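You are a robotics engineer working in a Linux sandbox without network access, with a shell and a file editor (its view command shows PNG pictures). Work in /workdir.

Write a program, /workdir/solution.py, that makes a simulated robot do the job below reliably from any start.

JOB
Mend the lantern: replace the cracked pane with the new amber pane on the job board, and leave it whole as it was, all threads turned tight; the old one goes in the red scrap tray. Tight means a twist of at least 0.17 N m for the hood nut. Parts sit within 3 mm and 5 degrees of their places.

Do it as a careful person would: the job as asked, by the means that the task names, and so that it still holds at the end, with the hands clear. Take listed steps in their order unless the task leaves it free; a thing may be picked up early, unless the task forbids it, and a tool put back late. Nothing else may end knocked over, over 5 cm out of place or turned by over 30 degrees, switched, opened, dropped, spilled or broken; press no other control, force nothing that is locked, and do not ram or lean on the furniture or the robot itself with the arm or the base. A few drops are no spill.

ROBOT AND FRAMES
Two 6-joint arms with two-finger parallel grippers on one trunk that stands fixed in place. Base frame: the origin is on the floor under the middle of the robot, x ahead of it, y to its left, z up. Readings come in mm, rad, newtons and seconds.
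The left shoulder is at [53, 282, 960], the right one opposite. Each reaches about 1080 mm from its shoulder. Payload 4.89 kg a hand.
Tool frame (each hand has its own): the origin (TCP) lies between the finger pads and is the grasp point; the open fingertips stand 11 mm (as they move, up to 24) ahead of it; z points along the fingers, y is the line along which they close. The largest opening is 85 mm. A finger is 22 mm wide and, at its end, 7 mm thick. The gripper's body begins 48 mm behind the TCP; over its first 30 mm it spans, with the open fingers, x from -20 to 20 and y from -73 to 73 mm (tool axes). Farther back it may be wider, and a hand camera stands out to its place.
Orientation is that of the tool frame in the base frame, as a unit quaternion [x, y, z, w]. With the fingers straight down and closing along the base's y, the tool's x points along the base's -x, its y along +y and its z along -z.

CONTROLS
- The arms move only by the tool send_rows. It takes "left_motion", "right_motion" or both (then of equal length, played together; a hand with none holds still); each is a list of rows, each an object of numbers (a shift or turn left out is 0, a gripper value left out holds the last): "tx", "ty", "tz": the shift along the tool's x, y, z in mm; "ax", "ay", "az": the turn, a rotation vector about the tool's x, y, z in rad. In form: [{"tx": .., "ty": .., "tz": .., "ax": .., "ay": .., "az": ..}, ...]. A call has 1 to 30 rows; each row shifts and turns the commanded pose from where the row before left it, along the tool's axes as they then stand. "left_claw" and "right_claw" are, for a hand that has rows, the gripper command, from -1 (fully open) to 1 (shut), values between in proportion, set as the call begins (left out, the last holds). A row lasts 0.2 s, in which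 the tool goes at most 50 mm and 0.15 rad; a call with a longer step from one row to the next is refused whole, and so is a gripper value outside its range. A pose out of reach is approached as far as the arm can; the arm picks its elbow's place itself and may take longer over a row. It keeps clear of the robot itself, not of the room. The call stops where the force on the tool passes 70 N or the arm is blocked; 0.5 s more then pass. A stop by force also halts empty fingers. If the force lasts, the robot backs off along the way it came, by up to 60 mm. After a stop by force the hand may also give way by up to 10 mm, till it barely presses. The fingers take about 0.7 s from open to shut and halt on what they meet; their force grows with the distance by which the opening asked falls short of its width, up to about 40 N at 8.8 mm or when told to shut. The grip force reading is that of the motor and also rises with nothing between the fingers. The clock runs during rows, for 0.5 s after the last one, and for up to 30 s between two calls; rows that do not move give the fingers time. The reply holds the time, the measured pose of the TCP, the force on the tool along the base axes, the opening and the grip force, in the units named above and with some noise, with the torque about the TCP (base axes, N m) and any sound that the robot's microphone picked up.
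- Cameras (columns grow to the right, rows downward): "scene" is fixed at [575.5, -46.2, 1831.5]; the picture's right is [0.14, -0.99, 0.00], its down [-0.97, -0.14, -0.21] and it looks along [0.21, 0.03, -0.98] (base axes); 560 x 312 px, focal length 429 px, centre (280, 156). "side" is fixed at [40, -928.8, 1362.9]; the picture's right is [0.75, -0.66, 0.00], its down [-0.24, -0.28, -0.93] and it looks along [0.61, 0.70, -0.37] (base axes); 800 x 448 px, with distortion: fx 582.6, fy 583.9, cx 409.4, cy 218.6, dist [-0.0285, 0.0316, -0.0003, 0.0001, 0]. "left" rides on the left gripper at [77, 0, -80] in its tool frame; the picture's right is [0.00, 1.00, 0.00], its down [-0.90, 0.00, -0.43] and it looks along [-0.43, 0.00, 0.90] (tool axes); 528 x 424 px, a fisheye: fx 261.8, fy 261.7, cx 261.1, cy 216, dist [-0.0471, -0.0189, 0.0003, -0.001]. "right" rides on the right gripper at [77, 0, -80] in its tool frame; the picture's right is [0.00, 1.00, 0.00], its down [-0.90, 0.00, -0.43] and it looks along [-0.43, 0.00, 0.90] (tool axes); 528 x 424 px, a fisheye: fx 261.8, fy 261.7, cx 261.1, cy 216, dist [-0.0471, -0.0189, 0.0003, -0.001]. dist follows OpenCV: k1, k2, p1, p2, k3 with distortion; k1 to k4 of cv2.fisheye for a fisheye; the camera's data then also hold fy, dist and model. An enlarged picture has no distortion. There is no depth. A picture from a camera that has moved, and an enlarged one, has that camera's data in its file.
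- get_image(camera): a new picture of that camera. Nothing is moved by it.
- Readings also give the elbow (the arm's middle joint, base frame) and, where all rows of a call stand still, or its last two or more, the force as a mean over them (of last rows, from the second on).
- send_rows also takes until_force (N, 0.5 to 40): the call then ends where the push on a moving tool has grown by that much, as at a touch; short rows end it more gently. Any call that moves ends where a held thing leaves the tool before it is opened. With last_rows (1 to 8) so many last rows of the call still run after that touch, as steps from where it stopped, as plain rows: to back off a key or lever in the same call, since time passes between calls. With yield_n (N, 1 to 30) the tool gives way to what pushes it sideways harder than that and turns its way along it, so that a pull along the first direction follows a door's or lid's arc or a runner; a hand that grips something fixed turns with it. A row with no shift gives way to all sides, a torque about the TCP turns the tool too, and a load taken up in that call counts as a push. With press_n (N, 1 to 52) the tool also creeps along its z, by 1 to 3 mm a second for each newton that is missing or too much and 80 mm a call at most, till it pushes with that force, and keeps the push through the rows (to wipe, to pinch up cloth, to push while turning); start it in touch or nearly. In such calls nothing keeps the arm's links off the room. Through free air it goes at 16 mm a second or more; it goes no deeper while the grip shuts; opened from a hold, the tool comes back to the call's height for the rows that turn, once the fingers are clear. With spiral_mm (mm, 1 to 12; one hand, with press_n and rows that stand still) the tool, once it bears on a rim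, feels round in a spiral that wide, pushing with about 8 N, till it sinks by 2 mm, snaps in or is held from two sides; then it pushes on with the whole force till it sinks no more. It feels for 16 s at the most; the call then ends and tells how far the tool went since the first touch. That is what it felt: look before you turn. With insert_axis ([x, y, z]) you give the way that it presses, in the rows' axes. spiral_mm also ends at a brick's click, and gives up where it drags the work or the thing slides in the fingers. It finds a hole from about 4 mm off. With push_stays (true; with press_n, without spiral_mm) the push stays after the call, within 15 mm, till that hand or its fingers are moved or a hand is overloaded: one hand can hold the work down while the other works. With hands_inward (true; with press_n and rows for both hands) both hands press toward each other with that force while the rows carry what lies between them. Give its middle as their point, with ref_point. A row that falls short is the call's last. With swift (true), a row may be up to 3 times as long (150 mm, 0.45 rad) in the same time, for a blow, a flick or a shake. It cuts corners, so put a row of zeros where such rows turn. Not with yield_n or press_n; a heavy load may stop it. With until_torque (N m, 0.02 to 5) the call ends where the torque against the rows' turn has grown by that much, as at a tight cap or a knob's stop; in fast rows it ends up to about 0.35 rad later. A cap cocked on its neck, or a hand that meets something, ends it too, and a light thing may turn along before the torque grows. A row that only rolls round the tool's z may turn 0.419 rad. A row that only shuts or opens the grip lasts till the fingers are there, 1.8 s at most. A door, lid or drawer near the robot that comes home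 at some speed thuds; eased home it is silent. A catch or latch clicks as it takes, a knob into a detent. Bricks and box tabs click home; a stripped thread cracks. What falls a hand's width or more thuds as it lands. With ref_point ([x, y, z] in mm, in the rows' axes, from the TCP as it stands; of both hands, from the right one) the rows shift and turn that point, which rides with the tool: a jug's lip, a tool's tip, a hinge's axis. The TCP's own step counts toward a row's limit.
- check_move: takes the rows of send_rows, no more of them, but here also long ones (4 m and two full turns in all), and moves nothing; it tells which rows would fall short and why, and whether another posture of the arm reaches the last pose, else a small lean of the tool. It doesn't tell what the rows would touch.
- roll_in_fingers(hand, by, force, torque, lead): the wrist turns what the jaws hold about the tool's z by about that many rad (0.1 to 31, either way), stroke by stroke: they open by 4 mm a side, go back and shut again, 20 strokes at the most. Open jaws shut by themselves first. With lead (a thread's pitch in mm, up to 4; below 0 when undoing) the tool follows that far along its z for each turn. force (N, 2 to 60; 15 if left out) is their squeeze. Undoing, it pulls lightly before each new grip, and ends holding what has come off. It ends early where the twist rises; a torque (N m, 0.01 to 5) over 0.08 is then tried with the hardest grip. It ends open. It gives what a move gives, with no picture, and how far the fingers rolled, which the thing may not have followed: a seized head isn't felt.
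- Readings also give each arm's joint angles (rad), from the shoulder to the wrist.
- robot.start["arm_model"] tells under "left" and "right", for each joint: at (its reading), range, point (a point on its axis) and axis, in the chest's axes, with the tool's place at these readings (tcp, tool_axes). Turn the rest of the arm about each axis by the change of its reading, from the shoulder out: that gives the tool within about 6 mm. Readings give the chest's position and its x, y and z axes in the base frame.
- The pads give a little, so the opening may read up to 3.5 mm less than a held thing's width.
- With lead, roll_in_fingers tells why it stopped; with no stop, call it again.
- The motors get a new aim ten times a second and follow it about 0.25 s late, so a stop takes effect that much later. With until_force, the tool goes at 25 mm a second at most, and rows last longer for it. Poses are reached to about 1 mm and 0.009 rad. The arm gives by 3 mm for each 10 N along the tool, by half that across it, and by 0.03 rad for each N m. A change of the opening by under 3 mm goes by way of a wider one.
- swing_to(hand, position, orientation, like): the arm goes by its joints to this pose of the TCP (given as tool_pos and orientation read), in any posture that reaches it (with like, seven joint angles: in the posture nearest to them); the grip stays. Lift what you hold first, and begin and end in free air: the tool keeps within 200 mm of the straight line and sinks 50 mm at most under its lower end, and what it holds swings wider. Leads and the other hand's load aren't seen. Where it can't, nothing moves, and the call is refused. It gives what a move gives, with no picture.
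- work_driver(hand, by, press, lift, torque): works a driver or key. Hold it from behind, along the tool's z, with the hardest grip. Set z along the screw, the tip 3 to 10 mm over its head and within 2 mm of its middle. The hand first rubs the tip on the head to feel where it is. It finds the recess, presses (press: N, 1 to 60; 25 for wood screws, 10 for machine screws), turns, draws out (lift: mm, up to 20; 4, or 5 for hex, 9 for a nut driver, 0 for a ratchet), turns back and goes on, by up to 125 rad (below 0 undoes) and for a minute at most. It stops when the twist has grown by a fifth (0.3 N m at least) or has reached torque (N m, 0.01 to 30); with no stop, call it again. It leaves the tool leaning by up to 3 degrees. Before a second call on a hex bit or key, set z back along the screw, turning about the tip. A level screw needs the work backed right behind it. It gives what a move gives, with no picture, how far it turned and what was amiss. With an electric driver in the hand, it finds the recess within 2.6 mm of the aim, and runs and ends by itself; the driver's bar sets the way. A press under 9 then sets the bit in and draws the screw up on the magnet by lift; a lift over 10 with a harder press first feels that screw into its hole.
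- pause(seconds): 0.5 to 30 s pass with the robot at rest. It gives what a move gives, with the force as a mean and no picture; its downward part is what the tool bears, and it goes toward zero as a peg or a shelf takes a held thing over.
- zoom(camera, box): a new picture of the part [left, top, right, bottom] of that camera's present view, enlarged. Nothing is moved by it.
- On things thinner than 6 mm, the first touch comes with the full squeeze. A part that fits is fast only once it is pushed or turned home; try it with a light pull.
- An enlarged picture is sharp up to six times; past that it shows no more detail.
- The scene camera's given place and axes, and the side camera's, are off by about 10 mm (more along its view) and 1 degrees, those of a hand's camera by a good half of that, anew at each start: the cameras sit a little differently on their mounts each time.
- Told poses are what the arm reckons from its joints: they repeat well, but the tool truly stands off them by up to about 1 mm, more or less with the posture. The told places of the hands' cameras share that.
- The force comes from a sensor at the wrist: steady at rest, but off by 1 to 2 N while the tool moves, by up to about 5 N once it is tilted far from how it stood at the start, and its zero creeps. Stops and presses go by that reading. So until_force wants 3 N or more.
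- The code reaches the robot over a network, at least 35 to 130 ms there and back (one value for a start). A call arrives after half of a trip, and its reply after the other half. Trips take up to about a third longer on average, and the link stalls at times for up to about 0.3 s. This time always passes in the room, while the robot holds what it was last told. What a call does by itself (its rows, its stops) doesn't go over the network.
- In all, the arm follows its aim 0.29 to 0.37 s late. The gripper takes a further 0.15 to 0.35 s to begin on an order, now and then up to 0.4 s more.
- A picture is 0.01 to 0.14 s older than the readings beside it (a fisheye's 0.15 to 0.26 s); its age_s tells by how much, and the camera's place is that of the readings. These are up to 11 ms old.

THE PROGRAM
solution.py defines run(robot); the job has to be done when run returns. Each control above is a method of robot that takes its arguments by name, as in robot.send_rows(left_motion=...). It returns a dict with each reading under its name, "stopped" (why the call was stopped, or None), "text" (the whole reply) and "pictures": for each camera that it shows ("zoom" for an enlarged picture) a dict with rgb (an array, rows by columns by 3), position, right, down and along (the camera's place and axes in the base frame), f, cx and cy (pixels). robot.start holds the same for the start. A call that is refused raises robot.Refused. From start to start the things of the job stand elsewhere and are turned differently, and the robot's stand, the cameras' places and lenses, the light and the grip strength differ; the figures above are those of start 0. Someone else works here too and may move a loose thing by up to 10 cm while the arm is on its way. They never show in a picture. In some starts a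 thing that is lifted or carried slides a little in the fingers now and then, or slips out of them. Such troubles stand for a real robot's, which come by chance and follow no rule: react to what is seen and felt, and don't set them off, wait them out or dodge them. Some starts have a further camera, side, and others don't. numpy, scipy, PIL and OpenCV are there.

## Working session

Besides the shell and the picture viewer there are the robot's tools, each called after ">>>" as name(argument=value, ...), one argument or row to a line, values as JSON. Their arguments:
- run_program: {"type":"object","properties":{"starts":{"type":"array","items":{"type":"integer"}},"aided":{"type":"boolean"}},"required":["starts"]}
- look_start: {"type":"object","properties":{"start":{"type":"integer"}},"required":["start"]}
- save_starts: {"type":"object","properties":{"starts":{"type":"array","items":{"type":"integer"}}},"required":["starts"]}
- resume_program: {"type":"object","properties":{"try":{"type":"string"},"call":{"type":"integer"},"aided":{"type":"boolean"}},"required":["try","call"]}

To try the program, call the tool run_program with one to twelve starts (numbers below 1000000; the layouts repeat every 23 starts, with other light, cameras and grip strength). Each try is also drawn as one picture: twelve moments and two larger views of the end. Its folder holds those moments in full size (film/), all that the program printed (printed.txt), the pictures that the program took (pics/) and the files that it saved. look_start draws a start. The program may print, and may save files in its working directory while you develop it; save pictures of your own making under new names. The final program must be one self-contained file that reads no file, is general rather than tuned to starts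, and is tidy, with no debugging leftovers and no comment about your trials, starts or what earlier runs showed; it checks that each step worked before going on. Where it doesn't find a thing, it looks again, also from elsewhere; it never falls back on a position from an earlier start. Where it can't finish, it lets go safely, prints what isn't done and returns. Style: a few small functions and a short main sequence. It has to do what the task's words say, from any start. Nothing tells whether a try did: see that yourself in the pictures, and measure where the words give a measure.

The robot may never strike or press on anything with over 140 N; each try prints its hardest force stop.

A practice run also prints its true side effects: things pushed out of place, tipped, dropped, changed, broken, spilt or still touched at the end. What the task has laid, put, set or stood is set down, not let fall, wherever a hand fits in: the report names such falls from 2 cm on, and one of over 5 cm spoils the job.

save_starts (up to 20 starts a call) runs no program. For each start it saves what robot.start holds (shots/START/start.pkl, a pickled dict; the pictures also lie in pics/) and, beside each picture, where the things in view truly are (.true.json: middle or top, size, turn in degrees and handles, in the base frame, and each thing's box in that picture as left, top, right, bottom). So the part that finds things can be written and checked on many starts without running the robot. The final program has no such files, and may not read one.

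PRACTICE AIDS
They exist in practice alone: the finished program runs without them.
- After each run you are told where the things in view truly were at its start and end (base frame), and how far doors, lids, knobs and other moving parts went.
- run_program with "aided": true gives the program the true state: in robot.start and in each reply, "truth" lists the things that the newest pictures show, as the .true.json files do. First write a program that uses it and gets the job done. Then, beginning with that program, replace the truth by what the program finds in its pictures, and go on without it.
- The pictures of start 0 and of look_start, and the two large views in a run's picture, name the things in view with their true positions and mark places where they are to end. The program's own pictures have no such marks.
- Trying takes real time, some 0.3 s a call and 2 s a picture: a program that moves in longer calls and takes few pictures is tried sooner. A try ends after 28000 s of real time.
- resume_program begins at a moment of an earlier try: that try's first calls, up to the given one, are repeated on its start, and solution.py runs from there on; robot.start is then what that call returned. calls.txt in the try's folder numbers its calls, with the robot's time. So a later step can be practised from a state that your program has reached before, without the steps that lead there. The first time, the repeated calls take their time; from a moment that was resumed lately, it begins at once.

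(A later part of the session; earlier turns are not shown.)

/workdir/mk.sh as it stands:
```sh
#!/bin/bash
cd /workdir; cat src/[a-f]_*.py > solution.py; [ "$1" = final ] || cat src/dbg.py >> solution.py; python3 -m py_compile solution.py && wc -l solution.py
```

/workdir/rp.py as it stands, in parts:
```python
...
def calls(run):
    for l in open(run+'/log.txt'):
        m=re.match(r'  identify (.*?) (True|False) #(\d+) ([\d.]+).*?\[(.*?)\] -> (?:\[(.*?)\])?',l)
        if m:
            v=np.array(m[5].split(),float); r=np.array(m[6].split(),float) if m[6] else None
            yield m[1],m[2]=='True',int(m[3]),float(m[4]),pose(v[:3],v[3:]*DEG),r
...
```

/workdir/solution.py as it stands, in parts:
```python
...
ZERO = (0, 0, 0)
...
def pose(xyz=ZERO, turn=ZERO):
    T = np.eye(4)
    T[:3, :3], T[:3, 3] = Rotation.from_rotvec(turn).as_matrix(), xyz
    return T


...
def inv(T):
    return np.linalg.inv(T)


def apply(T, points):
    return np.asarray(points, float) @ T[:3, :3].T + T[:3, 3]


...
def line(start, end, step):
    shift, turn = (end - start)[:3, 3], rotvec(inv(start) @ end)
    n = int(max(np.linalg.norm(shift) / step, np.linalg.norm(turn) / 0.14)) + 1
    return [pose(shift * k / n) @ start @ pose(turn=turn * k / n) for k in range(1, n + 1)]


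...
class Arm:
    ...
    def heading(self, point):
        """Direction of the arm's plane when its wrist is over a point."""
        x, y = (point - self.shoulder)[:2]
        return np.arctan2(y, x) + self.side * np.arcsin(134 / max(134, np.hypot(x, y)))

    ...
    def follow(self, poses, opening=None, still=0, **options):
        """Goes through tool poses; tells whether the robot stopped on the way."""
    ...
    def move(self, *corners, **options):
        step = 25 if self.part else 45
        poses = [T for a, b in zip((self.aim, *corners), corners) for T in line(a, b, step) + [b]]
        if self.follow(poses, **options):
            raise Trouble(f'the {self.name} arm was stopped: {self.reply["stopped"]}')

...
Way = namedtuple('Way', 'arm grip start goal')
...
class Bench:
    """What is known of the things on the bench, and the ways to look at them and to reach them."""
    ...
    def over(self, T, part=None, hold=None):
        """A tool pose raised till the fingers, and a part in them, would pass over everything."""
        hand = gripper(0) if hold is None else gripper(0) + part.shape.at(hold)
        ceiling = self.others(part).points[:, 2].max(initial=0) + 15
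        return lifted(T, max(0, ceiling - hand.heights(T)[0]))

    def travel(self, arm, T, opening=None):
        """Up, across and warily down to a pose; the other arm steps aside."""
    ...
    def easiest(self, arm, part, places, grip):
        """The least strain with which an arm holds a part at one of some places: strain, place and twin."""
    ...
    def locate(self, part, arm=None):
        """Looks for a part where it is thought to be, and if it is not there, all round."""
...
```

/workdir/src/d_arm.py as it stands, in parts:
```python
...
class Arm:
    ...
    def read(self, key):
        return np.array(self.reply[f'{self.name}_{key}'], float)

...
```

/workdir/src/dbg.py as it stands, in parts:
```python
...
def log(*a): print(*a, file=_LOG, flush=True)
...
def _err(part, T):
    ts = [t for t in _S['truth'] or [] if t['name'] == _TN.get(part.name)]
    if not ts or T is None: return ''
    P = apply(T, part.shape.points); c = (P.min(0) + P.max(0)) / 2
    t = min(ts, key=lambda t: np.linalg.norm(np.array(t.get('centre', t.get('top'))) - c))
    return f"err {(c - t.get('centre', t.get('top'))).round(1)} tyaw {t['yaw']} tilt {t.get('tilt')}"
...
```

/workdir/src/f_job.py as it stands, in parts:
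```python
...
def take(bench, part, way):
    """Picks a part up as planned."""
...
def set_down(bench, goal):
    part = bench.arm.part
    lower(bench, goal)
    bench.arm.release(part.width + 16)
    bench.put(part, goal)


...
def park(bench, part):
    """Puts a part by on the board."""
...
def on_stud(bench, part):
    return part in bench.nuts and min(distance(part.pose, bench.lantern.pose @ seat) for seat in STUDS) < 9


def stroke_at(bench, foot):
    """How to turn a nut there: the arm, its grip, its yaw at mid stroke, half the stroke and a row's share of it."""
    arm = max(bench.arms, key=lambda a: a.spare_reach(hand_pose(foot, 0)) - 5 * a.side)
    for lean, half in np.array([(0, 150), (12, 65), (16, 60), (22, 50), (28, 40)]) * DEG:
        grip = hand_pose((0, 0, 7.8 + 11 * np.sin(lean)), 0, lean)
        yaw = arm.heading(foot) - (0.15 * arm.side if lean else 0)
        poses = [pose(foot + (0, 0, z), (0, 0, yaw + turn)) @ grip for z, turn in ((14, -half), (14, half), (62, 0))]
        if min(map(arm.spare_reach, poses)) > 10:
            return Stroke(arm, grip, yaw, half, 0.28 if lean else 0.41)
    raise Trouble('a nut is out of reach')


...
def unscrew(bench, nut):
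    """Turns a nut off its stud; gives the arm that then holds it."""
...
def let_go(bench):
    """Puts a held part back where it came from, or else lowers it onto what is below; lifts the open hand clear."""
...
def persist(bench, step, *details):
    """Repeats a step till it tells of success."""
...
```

```bash
cd /workdir && cat src/a_geom.py src/b_shapes.py src/dbg.py
```

```text
"""Mends the lantern: takes it apart, swaps the cracked pane for the new one and screws it together again.

Poses are 4 x 4 matrices in mm. Things are found by fitting their edges to the pictures of the hand cameras.
"""
from collections import namedtuple
from dataclasses import dataclass
from functools import cache
from itertools import product

import cv2
import numpy as np
from scipy.ndimage import binary_erosion
from scipy.optimize import least_squares
from scipy.spatial.transform import Rotation

DEG = np.pi / 180
ZERO = (0, 0, 0)
GRIP_AHEAD = 18.0
WRIST_JOINT = (0, 0, -242)


class Trouble(Exception):
    """A step did not work."""


# ---------------------------------------------------------------- poses

def pose(xyz=ZERO, turn=ZERO):
    T = np.eye(4)
    T[:3, :3], T[:3, 3] = Rotation.from_rotvec(turn).as_matrix(), xyz
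    return T


def spin(angle):
    return pose(turn=(0, 0, angle))


def pitch(angle):
    return pose(turn=(0, angle, 0))


def spins(n):
    return [spin(2 * np.pi * k / n) for k in range(n)]


def lifted(T, height):
    return pose((0, 0, height)) @ T


def inv(T):
    return np.linalg.inv(T)


def apply(T, points):
    return np.asarray(points, float) @ T[:3, :3].T + T[:3, 3]


def rotvec(T):
    return Rotation.from_matrix(T[:3, :3]).as_rotvec()


def yaw_of(T):
    return np.arctan2(-T[0, 1], T[1, 1])


def distance(A, B, axes=3):
    return np.linalg.norm((A - B)[:axes, 3])


def hand_pose(point, yaw, lean=0.0):
    """Tool pose with the fingers' ends at a point, leaning about the line along which they close."""
    return pose(point, (0, 0, yaw)) @ pitch(np.pi - lean) @ pose((0, 0, -GRIP_AHEAD))


def line(start, end, step):
    shift, turn = (end - start)[:3, 3], rotvec(inv(start) @ end)
    n = int(max(np.linalg.norm(shift) / step, np.linalg.norm(turn) / 0.14)) + 1
    return [pose(shift * k / n) @ start @ pose(turn=turn * k / n) for k in range(1, n + 1)]


def arc(start, centre, angle, rise=0.0, step=0.28):
    """Poses that turn about the upright axis through a point."""
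    n = int(abs(angle) / step) + 1
    return [pose(centre + (0, 0, rise * k / n), (0, 0, angle * k / n)) @ pose(-centre) @ start for k in range(1, n + 1)]


# ---------------------------------------------------------------- shapes

class Shape:
    """Edges (rows of point, direction and, on a round flank, its normal) and convex solids (rows of planes) of a thing."""

    def __init__(self, edges=(), solids=()):
        self.edges, self.solids = np.reshape(edges, (-1, 3, 3)), list(solids)
        self.points = self.edges[:, 0]

    def __add__(self, other):
        return Shape(np.concatenate([self.edges, other.edges]), self.solids + other.solids)

    def at(self, T):
        edges = self.edges @ T[:3, :3].T + [T[:3, 3], ZERO, ZERO]
        return Shape(edges, [planes @ inv(T) for planes in self.solids])

    def contains(self, points):
        return any((points @ planes[:, :3].T + planes[:, 3]).max(1).min() < 0 for planes in self.solids)

    def heights(self, T):
        z = apply(T, self.points)[:, 2]
        return z.min(), z.max()

    def hides(self, eye, points):
        """Which points lie behind a solid, seen from the eye."""
        hidden = np.zeros(len(points), bool)
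        for planes in self.solids:
            depth, slope = points @ planes[:, :3].T + planes[:, 3] + 0.15, (eye - points) @ planes[:, :3].T
            cut = -depth / np.where(slope == 0, 1e-9, slope)
            hidden |= np.where(slope < 0, cut, 0).max(1, initial=0) < np.where(slope < 0, 1, cut).min(1, initial=1)
        return hidden

    def seen_from(self, eye):
        """The edges that show; a round flank shows only where the line of sight grazes it."""
        sideways = np.cross(eye - self.points, self.edges[:, 1])
        askew = np.linalg.norm(np.cross(sideways, self.edges[:, 2]), axis=1)
        edges = self.edges[askew < 0.131 * np.linalg.norm(sideways, axis=1)]
        return edges[~self.hides(eye, edges[:, 0])]


def segment(a, b, step=4.0, normal=ZERO):
    span = np.subtract(b, a)
    n = max(2, int(np.linalg.norm(span) / step))
    return Shape([(a + span * (k + 0.5) / n, span / np.linalg.norm(span), normal) for k in range(n)])


def outline(dx, dy, z):
    corners = [(dx / 2, dy / 2, z), (-dx / 2, dy / 2, z), (-dx / 2, -dy / 2, z), (dx / 2, -dy / 2, z)]
    return sum((segment(corners[k - 1], corners[k]) for k in range(4)), Shape())


def circle(r, z, n=24):
    return Shape([(apply(T, (r, 0, z)), T[:3, 1], ZERO) for T in spins(n)])


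def block(dx, dy, low, high):
    return Shape(solids=[np.array([(1, 0, 0, -dx / 2), (-1, 0, 0, -dx / 2), (0, 1, 0, -dy / 2), (0, -1, 0, -dy / 2),
                                   (0, 0, -1, low), (0, 0, 1, -high)], float)])


def box(dx, dy, low, high):
    uprights = (segment((x, y, low), (x, y, high)) for x in (-dx / 2, dx / 2) for y in (-dy / 2, dy / 2))
    return sum(uprights, block(dx, dy, low, high) + outline(dx, dy, low) + outline(dx, dy, high))


def cylinder(r, low, high, n=24):
    planes = [(*T[:3, 0], -r) for T in spins(n)] + [(0, 0, -1, low), (0, 0, 1, -high)]
    return circle(r, low, n) + circle(r, high, n) + Shape(solids=[np.array(planes)])


def copies(shape, poses):
    return sum((shape.at(T) for T in poses), Shape())


def flank(r, low, high, step=2.0):
    return copies(segment((r, 0, low), (r, 0, high), step, (1, 0, 0)), spins(24))


@cache
def gripper(opening):
    finger = box(24, 13, -25, 24).at(pose((0, opening / 2 + 5.5, 0)))
    knuckle = box(42, 40, -50, -14).at(pose((0, opening / 2 + 20, 0)))
    return copies(finger + knuckle, spins(2)) + box(44, 150, -80, -48)


WRIST = box(92, 92, -260, -80) + box(68, 50, -120, -62).at(pose((76, 0, 0))) + box(26, 40, -124, -74).at(pose((-49, 0, 0)))
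STUDS = [pose((-50, 50, 146)), pose((50, -50, 146))]
SLOTS = [T @ pose((-50, 0, 16)) for T in spins(4)]
HOLES = [lifted(T, -146) for T in STUDS]
STUD = circle(1.8, 5) + circle(3, 3.8) + flank(3, -13, 3.5, 0.7)
NUT = (cylinder(12.2, 4, 14) + flank(12.2, 4, 14) + cylinder(7, 0, 4, 16) + flank(7, 0, 4)
       + circle(3.3, 14, 16) + circle(3.3, 0, 16))
HOOD = box(132, 132, 0, 4) + block(44, 44, 4, 20) + cylinder(12, 38, 52) + copies(circle(4, 4, 16), HOLES)
ON_EDGE = pose((2, 0, 66)) @ pitch(-90 * DEG)  # the hood, standing like a pane
KEEPER = (copies(block(20, 120, 0, 10).at(pose((50, 0, 0))), spins(4))
          + copies(outline(120, 120, 0) + outline(80, 80, 0) + copies(circle(3.8, 0, 16), HOLES), [pose(), pose((0, 0, 10))]))
PANE = box(4, 88, 0, 115)
TRAY = (outline(150, 170, 28.5) + outline(150, 170, 1) + block(150, 170, 0, 4)
        + copies(block(3, 170, 0, 28.5).at(pose((73.5, 0, 0))) + block(150, 3, 0, 28.5).at(pose((0, 83.5, 0))), spins(2)))
BOARD_LENGTH, BOARD_THICKNESS = 840, 15
BOARD = outline(330, BOARD_LENGTH, 0) + block(326, BOARD_LENGTH - 4, -BOARD_THICKNESS, -3)
POST = sum((segment((x, y, 16), (x, y, 132)) for x, y in ((5, 5), (5, -10), (-5, -10), (-10, -5), (-10, 5))),
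           block(15, 15, 16, 132).at(pose((-2.5, -2.5, 0))))
FRAME = (block(130, 130, 0, 16) + outline(130, 130, 8) + copies(POST.at(pose((50, 50, 0))), spins(4))
         + copies(circle(3, 4, 8), STUDS))
CLOSED = HOOD.at(pose((0, 0, 142))) + copies(NUT, STUDS)




# ======== debug hooks
import pickle as _pk, time as _time, traceback as _tb
_LOG = open('log.txt', 'w'); _DATA = open('data.pkl', 'wb'); _S = dict(n=0, truth=None, bench=None, scores=[])
np.set_printoptions(suppress=True, precision=2, linewidth=200)
def log(*a): print(*a, file=_LOG, flush=True)
def _show(T): return None if T is None else np.r_[T[:3, 3], rotvec(T) / DEG].round(1)
_TN = {'near nut': 'hood nut', 'far nut': 'hood nut', 'hood': 'lantern hood', 'keeper': 'brass keeper', 'cracked pane': 'cracked pane', 'new pane': 'amber pane', 'scrap tray': 'red scrap tray'}
def _err(part, T):
    ts = [t for t in _S['truth'] or [] if t['name'] == _TN.get(part.name)]
    if not ts or T is None: return ''
    P = apply(T, part.shape.points); c = (P.min(0) + P.max(0)) / 2
    t = min(ts, key=lambda t: np.linalg.norm(np.array(t.get('centre', t.get('top'))) - c))
    return f"err {(c - t.get('centre', t.get('top'))).round(1)} tyaw {t['yaw']} tilt {t.get('tilt')}"
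def _wrap(owner, name, after, before=None):
    f = owner[name] if isinstance(owner, dict) else getattr(owner, name)
    def g(*a, **k):
        if before: before(*a, **k)
        r = f(*a, **k)
        if after: after(r, *a, **k)
        return r
    g.__name__ = name
    if isinstance(owner, dict): owner[name] = g
    else: setattr(owner, name, g)
class _Robot:
    def __init__(self, r): self.r, self.start, self.Refused = r, r.start, r.Refused
    def send_rows(self, **k):
        r = self.r.send_rows(**k); n = 'left' if 'left_motion' in k else 'right'
        extra = [l[:110] for l in r['text'].split('\n') if not l.startswith(('left', 'right', 't:', 'chest'))]
        log(f"    {n[0]} t={r['t']} n={len(k[n + '_motion'])}", r[n + '_tool_pos'], 'F', r[n + '_wrist_force'], 'Tz', r[n + '_ft_torque'][2], 'op', r[n + '_opening'],
            {q[-6:]: round(float(v), 2) for q, v in k.items() if 'motion' not in q} or '', extra or '')
        return r
    def _pic(self, r):
        _S['truth'] = r.get('truth'); _S['n'] += 1; _S['scores'] = []
        b = _S['bench']; arm = b.arm
        q = dict(next(iter(r['pictures'].values()))); q['png'] = cv2.imencode('.png', q.pop('rgb'))[1].tobytes()
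        tag = '/'.join(f.name for f in _tb.extract_stack()[-14:-2] if f.name not in ('g', 'picture', 'look', '<genexpr>', 'run', 'persist', '_run'))[-60:]
        _pk.dump(dict(n=_S['n'], tag=tag, pic=q, arm=arm.name, tool=arm.tool, camera=arm.camera, opening=float(arm.read('opening')), truth=r.get('truth'), t=arm.reply['t'], board=b.level,
                      poses={p.name: p.pose for p in b.things}, mounted=[p.name for p in b.mounted], held=arm.part and arm.part.name, hold=arm.hold), _DATA); _DATA.flush()
        return r
    def get_image(self, **k): return self._pic(self.r.get_image(**k))
    def zoom(self, **k): return self._pic(self.r.zoom(**k))
def _sc(): return f"#{_S['n']} " + ' '.join(f'{s:.2f}' for s in sorted(_S['scores'])[::-1][:4])
_G = globals()
_wrap(Picture, 'fit', lambda r, *a, **k: _S['scores'].append(r[1]))
_wrap(Picture, 'share_of_tint', lambda r, *a: log('  (tint', round(r, 2)))
_wrap(Bench, '__init__', lambda r, b, *a: _S.update(bench=b))
_wrap(Bench, 'sight', lambda r, b, p, *a: log('  sight', p.name, r, _sc(), _show(p.pose), _err(p, p.pose)))
_wrap(Bench, 'identify', lambda r, b, p, g: log('  identify', p.name, r, _sc(), _show(g), '->', _show(p.pose), _err(p, p.pose) if r else ''), lambda *a: log('  (hunt', _sc()))
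_wrap(Bench, 'hunt', lambda r, b, p, *a: log('  hunt', p.name, r, _sc()))
_wrap(Bench, 'sight_held', lambda r, b: log('  held', b.arm.part.name, _sc(), _show(b.arm.hold @ inv(_S['hold'])), _err(b.arm.part, b.arm.tool @ b.arm.hold)), lambda b: _S.update(hold=b.arm.hold))
_wrap(Bench, 'sight_stud', lambda r, b, seat: log('  stud', _sc(), r, (r - (b.lantern.pose @ seat)[:3, 3]).round(1)))
_wrap(Bench, 'free_spots', lambda r, b, p: log('  spot', p.name, _S['n'], (r[0] - b.lantern.pose)[:3, 3].round(0)))
_wrap(Bench, 'plan', lambda r, b, p, s, g, *a: s is p.pose and log('  plan', p.name, r and (r.arm.name, *[(round(yaw_of(T @ r.grip) / DEG), round(np.arccos(min(1, -(T @ r.grip)[2, 2])) / DEG)) for T in (r.start, r.goal)], _show(r.goal))))
_wrap(_G, 'least_squares', lambda r, *a: log('  cal', _sc(), abs(r.fun).max().round(2)))
_wrap(_G, 'calibrate', lambda r, b, arm: log('  calibrated', arm.name, _show(inv(arm.told_camera) @ arm.camera), _show(b.lantern.pose), _err(b.hood, b.hood.pose)), lambda b, arm: _S.update(cam=arm.camera))
_wrap(_G, 'touch_height', lambda r, b, arm: log('  board', b.level))
_wrap(_G, 'find_board', lambda r, b: log('  plank', _sc(), _show(b.board.pose)))
_wrap(_G, 'shows_crack', lambda r, *a: log('  crack', r))
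_wrap(_G, 'stroke_at', lambda r, *a: log('  stroke', r.arm.name, round(r.yaw / DEG), round(r.half / DEG)))
_wrap(_G, 'follows_pull', lambda r, *a: log('  pull', r))
_wrap(_G, 'tighten', lambda r, *a: (log('  twist', r), print('twist', round(r, 2))))
_wrap(_G, 'persist', None, lambda b, s, p=None, w=None, d=None: log('==', (w or s).__name__, p and p.name))
_wrap(Trouble, '__init__', lambda r, e, m: log('TROUBLE', m))
_run = run
def run(robot):
    try: _run(_Robot(robot))
    except Exception: log(_tb.format_exc()); raise
    finally: print('t', _S['bench'].arm.reply['t'], 'pics', _S['n'], 'cpu', round(_time.process_time()))
```

```bash
cd /workdir && for d in $(grep -r "nut slipped" runs --include=printed.txt -l | sort); do echo "== $d"; head -c 700 $d; echo; done; ls runs/043_start158 runs/040_start145
```

```text
== runs/021_start1/printed.txt
the keeper slipped out of the fingers
the near nut slipped out of the fingers
twist 0.3
twist 0.27
The lantern is mended.
t 855.6 pics 85 cpu 39

== runs/021_start9/printed.txt
twist 0.27
the far nut slipped out of the fingers
twist 0.27
The lantern is mended.
t 845.9 pics 82 cpu 37

== runs/022_start48/printed.txt
the fingers missed the near nut
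the near nut slipped out of the fingers
the near nut slipped out of the fingers
cannot find the near nut
cannot find the near nut
cannot find the near nut
giving up; not done: screw_on near nut, screw_on far nut
t 1021.1 pics 186 cpu 120

== runs/024_start79/printed.txt
the far nut slipped out of the fingers
twist 0.26
twist 0.27
The lantern is mended.
t 795.8 pics 81 cpu 57

== runs/025_start83/printed.txt
the far nut slipped out of the fingers
twist 0.26
twist 0.25
The lantern is mended.
t 985.4 pics 90 cpu 113

== runs/031_start108/printed.txt
the near nut slipped out of the fingers
the near nut slipped out of the fingers
the near nut is no longer where it was
the near nut is no longer where it was
the near nut is no longer where it was
the near nut is no longer where it was
the near nut is no longer where it was
the near nut is no longer where it was
the near nut is no longer where it was
the near nut is no longer where it was
the near nut is no longer where it was
the fingers missed the near nut
cannot find the near nut
giving up; not done: screw_on near nut, screw_on far nut
t 1248.2 pics 146 cpu 280

== runs/031_start112/printed.txt
the near nut slipped out of the fingers
twist 0.29
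The near nut is tight at 0.29 N m.
twist 0.27
The far nut is tight at 0.27 N m.
The lantern is mended.
t 1038.7 pics 94 cpu 113

== runs/034_start121/printed.txt
the near nut slipped out of the fingers
the hood slipped out of the fingers
twist 0.27
The near nut is tight at 0.27 N m.
twist 0.28
The far nut is tight at 0.28 N m.
The lantern is mended.
t 906.4 pics 86 cpu 82

== runs/034_start125/printed.txt
the keeper is no longer where it was
the hood slipped out of the fingers
the near nut slipped out of the fingers
twist 0.28
The near nut is tight at 0.28 N m.
twist 0.25
The far nut is tight at 0.25 N m.
The lantern is mended.
t 950.6 pics 95 cpu 93

== runs/035_start138/printed.txt
the hood slipped out of the fingers
the near nut slipped out of the fingers
the fingers missed the near nut
The near nut is tight at 0.29 N m.
The far nut is tight at 0.27 N m.
The lantern is mended.

== runs/039_start130/printed.txt
twist 0.26
The near nut is tight at 0.26 N m.
the far nut slipped out of the fingers
the far nut slipped out of the fingers
twist 0.25
The far nut is tight at 0.25 N m.
t 1007.5 pics 62 cpu 59

== runs/040_start145/printed.txt
the near nut slipped out of the fingers
cannot find the near nut
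cannot find the near nut
cannot find the near nut
cannot find the near nut
cannot find the near nut
cannot find the near nut
cannot find the near nut
cannot find the near nut
cannot find the near nut
cannot find the near nut
cannot find the near nut
cannot find the near nut
cannot find the near nut
giving up; not done: park near nut, park hood, park keeper, scrap cracked pane, fit_in new pane, fit_in keeper, fit_in hood, screw_on near nut, screw_on far nut

== runs/040_start150/printed.txt
the far nut slipped out of the fingers
no hand can get at the far nut
no hand can get at the far nut
no hand can get at the far nut
no hand can get at the far nut
no hand can get at the far nut
no hand can get at the far nut
no hand can get at the far nut
no hand can get at the far nut
no hand can get at the far nut
no hand can get at the far nut
no hand can get at the far nut
no hand can get at the far nut
no hand can get at the far nut
giving up; not done: park far nut, park near nut, park hood, park keeper, scrap cracked pane, fit_in new pane, fit_in keeper, fit_in hood, screw_on near nut, screw_on far nut

== runs/043_start158/printed.txt
the near nut slipped out of the fingers
cannot find the near nut
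cannot find the near nut
cannot find the near nut
cannot find the near nut
cannot find the near nut
cannot find the near nut
the near nut is no longer where it was
cannot find the near nut
cannot find the near nut
cannot find the near nut
cannot find the near nut
cannot find the near nut
cannot find the near nut
giving up; not done: park near nut, park hood, park keeper, scrap cracked pane, fit_in new pane, fit_in keeper, fit_in hood, screw_on near nut, screw_on far nut

runs/040_start145:
calls.txt
film
film.png
pics
printed.txt
solution.py

runs/043_start158:
calls.txt
film
film.png
pics
printed.txt
solution.py
```

```bash
cd /workdir && for r in 043_start158 040_start145; do echo == $r; python3 - <<E
import re
L=open('runs/$r/calls.txt').read().split('\n')
print(len(L))
for l in L[55:110]: print(l[:170])
E
done | head -130
```

```text
== 043_start158
457
56 132.1 s send_rows
57 135.5 s send_rows
58 136.8 s send_rows
59 137.8 s send_rows
60 141.8 s send_rows
61 145.4 s send_rows
62 146.7 s send_rows
63 147.7 s send_rows
64 150.8 s send_rows
65 154.2 s send_rows
66 155.6 s send_rows
67 156.5 s send_rows
68 159.9 s send_rows
69 163.5 s send_rows
70 164.8 s send_rows
71 165.8 s send_rows
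72 169.0 s send_rows
73 172.3 s send_rows
74 173.7 s send_rows
75 174.6 s send_rows
76 177.9 s send_rows
77 181.5 s send_rows
78 182.8 s send_rows
79 183.8 s send_rows
80 187.0 s send_rows
81 190.3 s send_rows
82 191.7 s send_rows
83 192.7 s send_rows
84 195.8 s send_rows
85 199.4 s send_rows
86 200.7 s send_rows
87 201.7 s send_rows
88 204.8 s send_rows
89 208.4 s send_rows
90 209.7 s send_rows
91 210.7 s send_rows
92 213.9 s send_rows
93 217.3 s send_rows
94 218.7 s send_rows
95 220.5 s send_rows
96 224.8 s send_rows
97 228.1 s send_rows
98 229.5 s send_rows
99 230.4 s send_rows
100 233.6 s send_rows
101 236.9 s send_rows
102 238.3 s send_rows
103 240.2 s send_rows
104 242.2 s send_rows
105 245.6 s send_rows
106 254.4 s send_rows
107 256.7 s send_rows
108 258.7 s send_rows
109 262.0 s send_rows
110 262.1 s zoom
== 040_start145
515
56 133.1 s zoom
57 135.5 s send_rows
58 137.2 s send_rows
59 139.3 s send_rows
60 142.7 s send_rows
61 144.2 s send_rows
62 145.1 s send_rows
63 148.4 s send_rows
64 151.7 s send_rows
65 153.0 s send_rows
66 153.8 s send_rows
67 157.1 s send_rows
68 160.6 s send_rows
69 161.9 s send_rows
70 162.8 s send_rows
71 165.8 s send_rows
72 169.2 s send_rows
73 170.4 s send_rows
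74 171.3 s send_rows
75 174.4 s send_rows
76 178.0 s send_rows
77 179.2 s send_rows
78 180.1 s send_rows
79 183.2 s send_rows
80 186.5 s send_rows
81 187.8 s send_rows
82 188.7 s send_rows
83 191.8 s send_rows
84 195.2 s send_rows
85 196.5 s send_rows
86 197.4 s send_rows
87 200.5 s send_rows
88 203.9 s send_rows
89 205.2 s send_rows
90 206.1 s send_rows
91 209.4 s send_rows
92 212.8 s send_rows
93 214.1 s send_rows
94 215.0 s send_rows
95 218.1 s send_rows
96 221.4 s send_rows
97 222.7 s send_rows
98 223.5 s send_rows
99 226.4 s send_rows
100 229.7 s send_rows
101 231.0 s send_rows
102 231.8 s send_rows
103 234.9 s send_rows
104 238.4 s send_rows
105 239.7 s send_rows
106 241.6 s send_rows
107 243.4 s send_rows
108 246.7 s send_rows
109 255.4 s send_rows
110 257.8 s send_rows
```

```bash
cd /workdir && ls runs/043_start158/pics | head -40 | tr '\n' ' '; cat mont.py | head -30; ls runs/043_start158/film
```

```text
000_left.json 000_left.png 000_right.json 000_right.png 000_scene.json 000_scene.png 000_side.json 000_side.png 004_left.json 004_left.png 005_zoom.json 005_zoom.png 008_zoom.json 008_zoom.png 011_zoom.json 011_zoom.png 013_zoom.json 013_zoom.png 016_zoom.json 016_zoom.png 025_left.json 025_left.png 028_left.json 028_left.png 029_zoom.json 029_zoom.png 034_zoom.json 034_zoom.png 036_zoom.json 036_zoom.png 039_zoom.json 039_zoom.png 042_zoom.json 042_zoom.png 047_left.json 047_left.png 050_left.json 050_left.png 053_left.json 053_left.png import sys,cv2,numpy as np
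def mont(files,out,cols=3,scale=1.0):
    ims=[cv2.imread(f) if isinstance(f,str) else f for f in files]
    ims=[cv2.resize(i,None,fx=scale,fy=scale,interpolation=cv2.INTER_AREA if scale<1 else cv2.INTER_CUBIC) for i in ims]
    h=max(i.shape[0] for i in ims);w=max(i.shape[1] for i in ims)
    rows=(len(ims)+cols-1)//cols
    M=np.zeros((rows*h,cols*w,3),np.uint8)
    for k,i in enumerate(ims):
        r,c=divmod(k,cols);M[r*h:r*h+i.shape[0],c*w:c*w+i.shape[1]]=i
        if isinstance(files[k],str): cv2.putText(M,files[k][-28:],(c*w+3,r*h+12),0,0.4,(0,255,0),1)
    cv2.imwrite(out,M)
if __name__=='__main__':
    mont(sys.argv[4:],sys.argv[1],int(sys.argv[2]),float(sys.argv[3]))
00_0s.png
01_50s.png
02_88s.png
03_128s.png
04_181s.png
05_257s.png
06_324s.png
07_459s.png
08_646s.png
09_808s.png
10_955s.png
11_1075s.png
```

View /workdir/runs/043_start158/film.png

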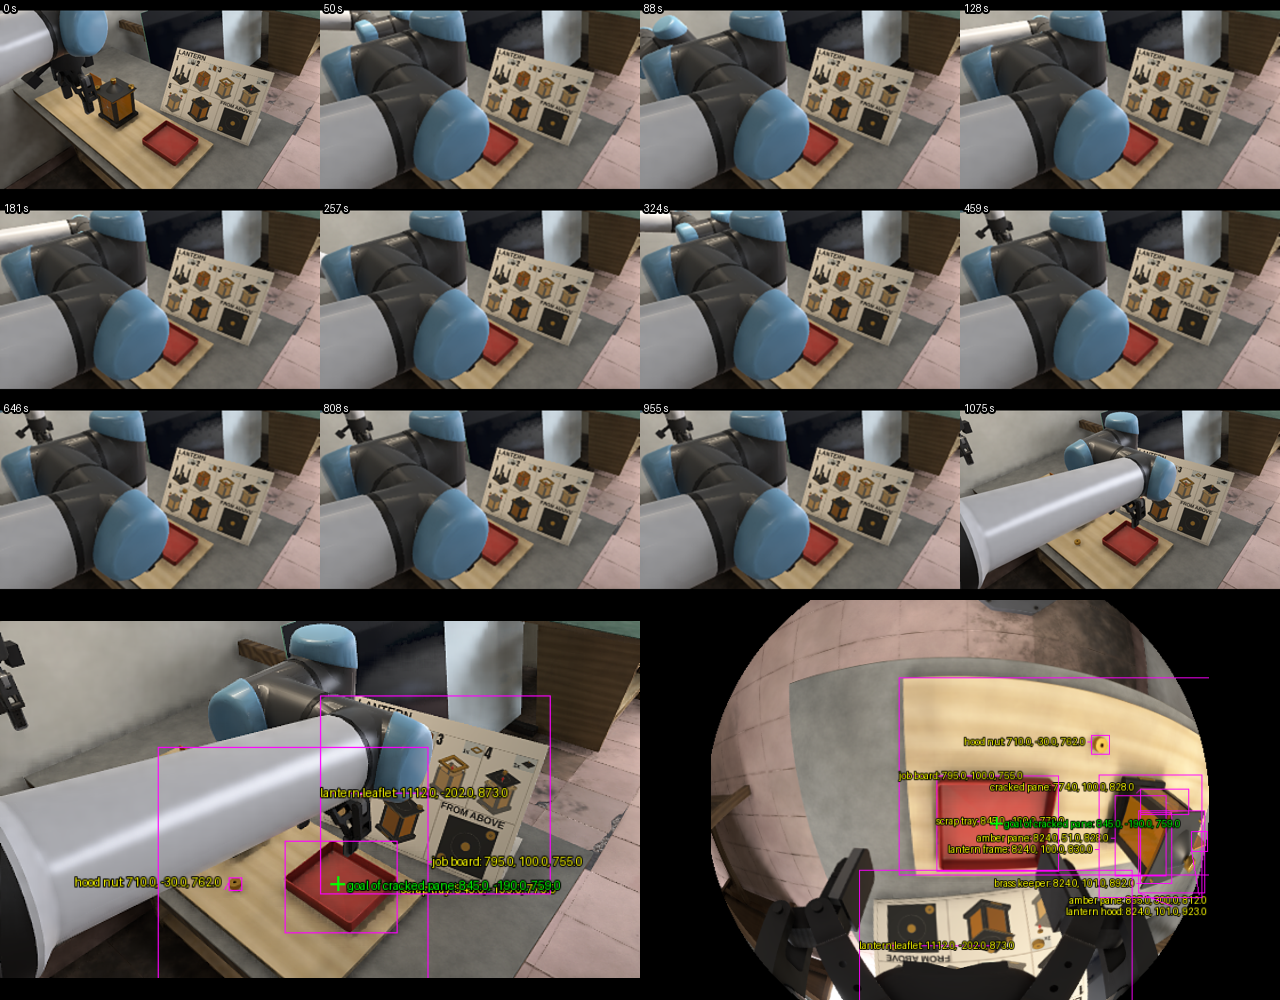

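```bash
cd /workdir && for d in $(grep -r "nut slipped" runs --include=log.txt -l | sort); do echo "== $d"; python3 - <<E
L=open('$d').read().split('\n')
for i,l in enumerate(L):
    if 'nut slipped' in l:
        ph=[x for x in L[:i] if x.startswith('==')][-1]
        print('  ',ph)
        mv=[x for x in L[:i] if x.startswith('    ')][-2:]
        for m in mv: print('     ',m.strip()[:60])
        for x in L[i:i+80]:
            if 'identify' in x and 'nut True' in x:
                print('      found',x[x.index('->'):][:90]); break
E
done
```

```text
== runs/021_start1/log.txt
   == screw_on near nut
      l t=602.0 n=1 [695.6, 29.2, 781.1] F [0.4, 0.2, 1.3] Tz 0.0 
      l t=604.3 n=6 [695.7, 29.3, 805.8] F [0.5, 0.4, 0.2] Tz -0.0
      found -> [696.1  28.3 755.   -0.    0.    0. ] err [ 0.1  0.3 -0. ] tyaw 179.0 tilt 0
== runs/021_start9/log.txt
   == screw_on far nut
      r t=702.4 n=6 [707.0, -181.1, 808.5] F [0.0, 0.4, -1.5] Tz -
      r t=704.5 n=19 [707.3, -181.2, 938.3] F [-0.1, 0.3, -0.5] Tz
      found -> [ 710.8 -177.8  755.4   -0.     0.     0. ] err [-0.2  0.2  0.4] tyaw -53.0 tilt 0
== runs/022_start48/log.txt
   == screw_on near nut
      r t=670.9 n=6 [718.4, -64.7, 807.5] F [-0.4, -0.2, -0.7] Tz 
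      r t=672.9 n=15 [719.7, -65.2, 931.3] F [0.0, 0.1, -1.1] Tz -
      found -> [ 697.   -25.5  769.     0.  -180.     0. ] 
   == screw_on near nut
      l t=896.6 n=6 [694.5, 13.5, 805.8] F [-0.3, 0.5, -0.8] Tz -0
      l t=899.1 n=15 [694.9, 13.3, 975.3] F [-0.2, 0.0, -0.2] Tz 0
== runs/024_start79/log.txt
   == park far nut
      r t=210.6 n=6 [871.9, -51.7, 956.9] F [1.5, 1.0, -1.6] Tz -0
      r t=213.8 n=13 [707.2, -132.3, 991.3] F [0.8, 0.3, -0.6] Tz 
      found -> [ 783.3 -185.4  755.7    0.     0.    -0.3] 
== runs/025_start83/log.txt
   == park far nut
      r t=218.9 n=6 [871.0, -52.2, 956.3] F [0.3, 0.0, -0.6] Tz -0
      r t=221.8 n=13 [726.7, -121.5, 992.7] F [0.2, 0.3, 0.3] Tz -
      found -> [ 705.4  -86.7  768.9   -0.1 -180.     0. ] 
== runs/031_start108/log.txt
   == screw_on near nut
      l t=645.1 n=1 [691.2, 80.9, 783.2] F [-1.4, -0.8, 0.9] Tz 0.
      l t=647.0 n=6 [691.3, 81.0, 808.5] F [-1.2, -0.8, 0.1] Tz 0.
      found -> [ 695.4   82.8  755.5   -0.     0.  -167.2] 
   == screw_on near nut
      l t=745.2 n=6 [693.2, 36.6, 808.7] F [-1.0, -0.9, 0.3] Tz 0.
      l t=747.6 n=13 [692.7, 36.1, 971.0] F [-1.1, -1.1, 0.6] Tz 0
      found -> [615.5  -8.2 755.5  -0.    0.   -0.8] 
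== runs/031_start112/log.txt
   == screw_on near nut
      l t=773.3 n=6 [696.5, 178.1, 805.7] F [0.2, 0.7, -0.8] Tz -0
      l t=775.7 n=16 [696.3, 179.1, 967.5] F [0.1, -0.6, -0.2] Tz 
      found -> [685.  168.8 754.6   0.    0.    0.1] 
== runs/034_start121/log.txt
   == park near nut
      l t=314.7 n=9 [685.1, 29.2, 990.8] F [0.3, -0.4, -0.7] Tz 0.
      l t=322.4 n=19 [684.5, 29.2, 821.0] F [-0.2, -0.1, 0.0] Tz -
      found -> [683.8  29.2 756.3  -0.    0.  -12.1] 
== runs/034_start125/log.txt
   == screw_on near nut
      l t=685.8 n=1 [687.7, 29.5, 781.1] F [-0.1, -0.1, -0.6] Tz 0
      l t=687.6 n=6 [687.5, 29.4, 805.7] F [0.2, -0.2, -1.0] Tz -0
      found -> [687.1  31.  755.   -0.    0.  -21.3] 
== runs/039_start130/log.txt
   == screw_on far nut
      r t=818.0 n=6 [706.7, -181.6, 807.5] F [-0.2, -0.6, -1.3] Tz
      r t=819.9 n=19 [707.3, -182.0, 914.1] F [0.3, -0.6, -2.1] Tz
      found -> [ 708.7 -174.6  755.    -0.     0.    -0.4] 
   == screw_on far nut
      r t=854.2 n=1 [705.5, -175.9, 782.5] F [0.2, -0.6, -1.0] Tz 
      r t=856.1 n=6 [705.3, -175.9, 807.6] F [-0.4, -0.3, -1.1] Tz
      found -> [ 707.4 -173.9  755.    -0.     0.     0.1] 
```

```bash
cd /workdir && cp -r src old/src_044_before && cat > hdrop.py <<'E'


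# ======== practice experiment: where does a released nut end up?
def repick(bench, nut, stroke):
    bench.locate(nut)
    if not _S.get('seen'):
        _S['seen'] = True
        p = (inv(bench.lantern.pose) @ nut.pose)
        print('   found', apply(p, (0, 0, 7)).round(0), 'up', p[2, 2].round(2), _err(nut, nut.pose)[:24])
    _, _, twin = bench.easiest(stroke.arm, nut, [nut.pose], stroke.grip)
    if twin is None or on_stud(bench, nut):
        return park(bench, nut)
    take(bench, nut, Way(stroke.arm, stroke.grip, nut.pose @ twin, None))
    return True


def again(bench, nut, stroke, top):
    if repick(bench, nut, stroke):
        bench.travel(stroke.arm, top)
        return True


def _run(robot):
    bench = Bench(robot)
    near, far = bench.nuts
    rng = np.random.default_rng(int(abs(robot.start['left_tool_pos'][0]) * 10 + robot.start['pictures']['left']['rgb'].sum()))
    try:
        persist(bench, survey)
        bench.locate(near)
        stroke = stroke_at(bench, near.pose[:3, 3])
        arm = unscrew(bench, near)
        top = arm.aim
        for trial in range(12):
            design = 'AB'[(trial + int(robot.start['pictures']['left']['rgb'].sum())) % 2]
            spot = bench.lantern.pose[:3, 3] + dict(A=(-140, 30, 16), B=(-30, 150, 16))[design]
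            goal = pose(spot, (0, 0, arm.heading(spot))) @ inv(arm.hold)
            up, above = bench.over(top, near, arm.hold), bench.over(goal, near, arm.hold)
            share = rng.uniform(0.0, 1.15)
            start = line(up, above, 1)
            k = min(int(share * len(start)), len(start) - 1)
            arm.move(up, start[k])
            arm.part = None
            rest = line(arm.aim, above, 25)[:3] if k < len(start) - 1 else [above]
            arm.follow(rest, opening=28, still=5)
            print(design, 'drop at', apply(inv(bench.lantern.pose) @ start[k] @ arm.hold, ZERO).round(0))
            log('DROP', design)
            near.fell_at, _S['seen'] = arm.tool, False
            let_go(bench)
            for tries in range(5):
                try:
                    if again(bench, near, stroke, top):
                        break
                except Trouble as trouble:
                    print('  ', trouble)
                    let_go(bench)
                    if 'cannot find' in str(trouble) and tries >= 1:
                        return
            else:
                return
        set_down(bench, pose(spot, (0, 0, arm.heading(spot))))
    except Trouble as trouble:
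        print('END', trouble)
E
sed -i 's/a.spare_reach(hand_pose(foot, 0)) - 5 \* a.side/a.spare_reach(hand_pose(foot, 0)) + 5 * a.side/' src/f_job.py && ./mk.sh && cat hdrop.py >> solution.py && python3 -m py_compile solution.py
```

```text
1259 solution.py
```

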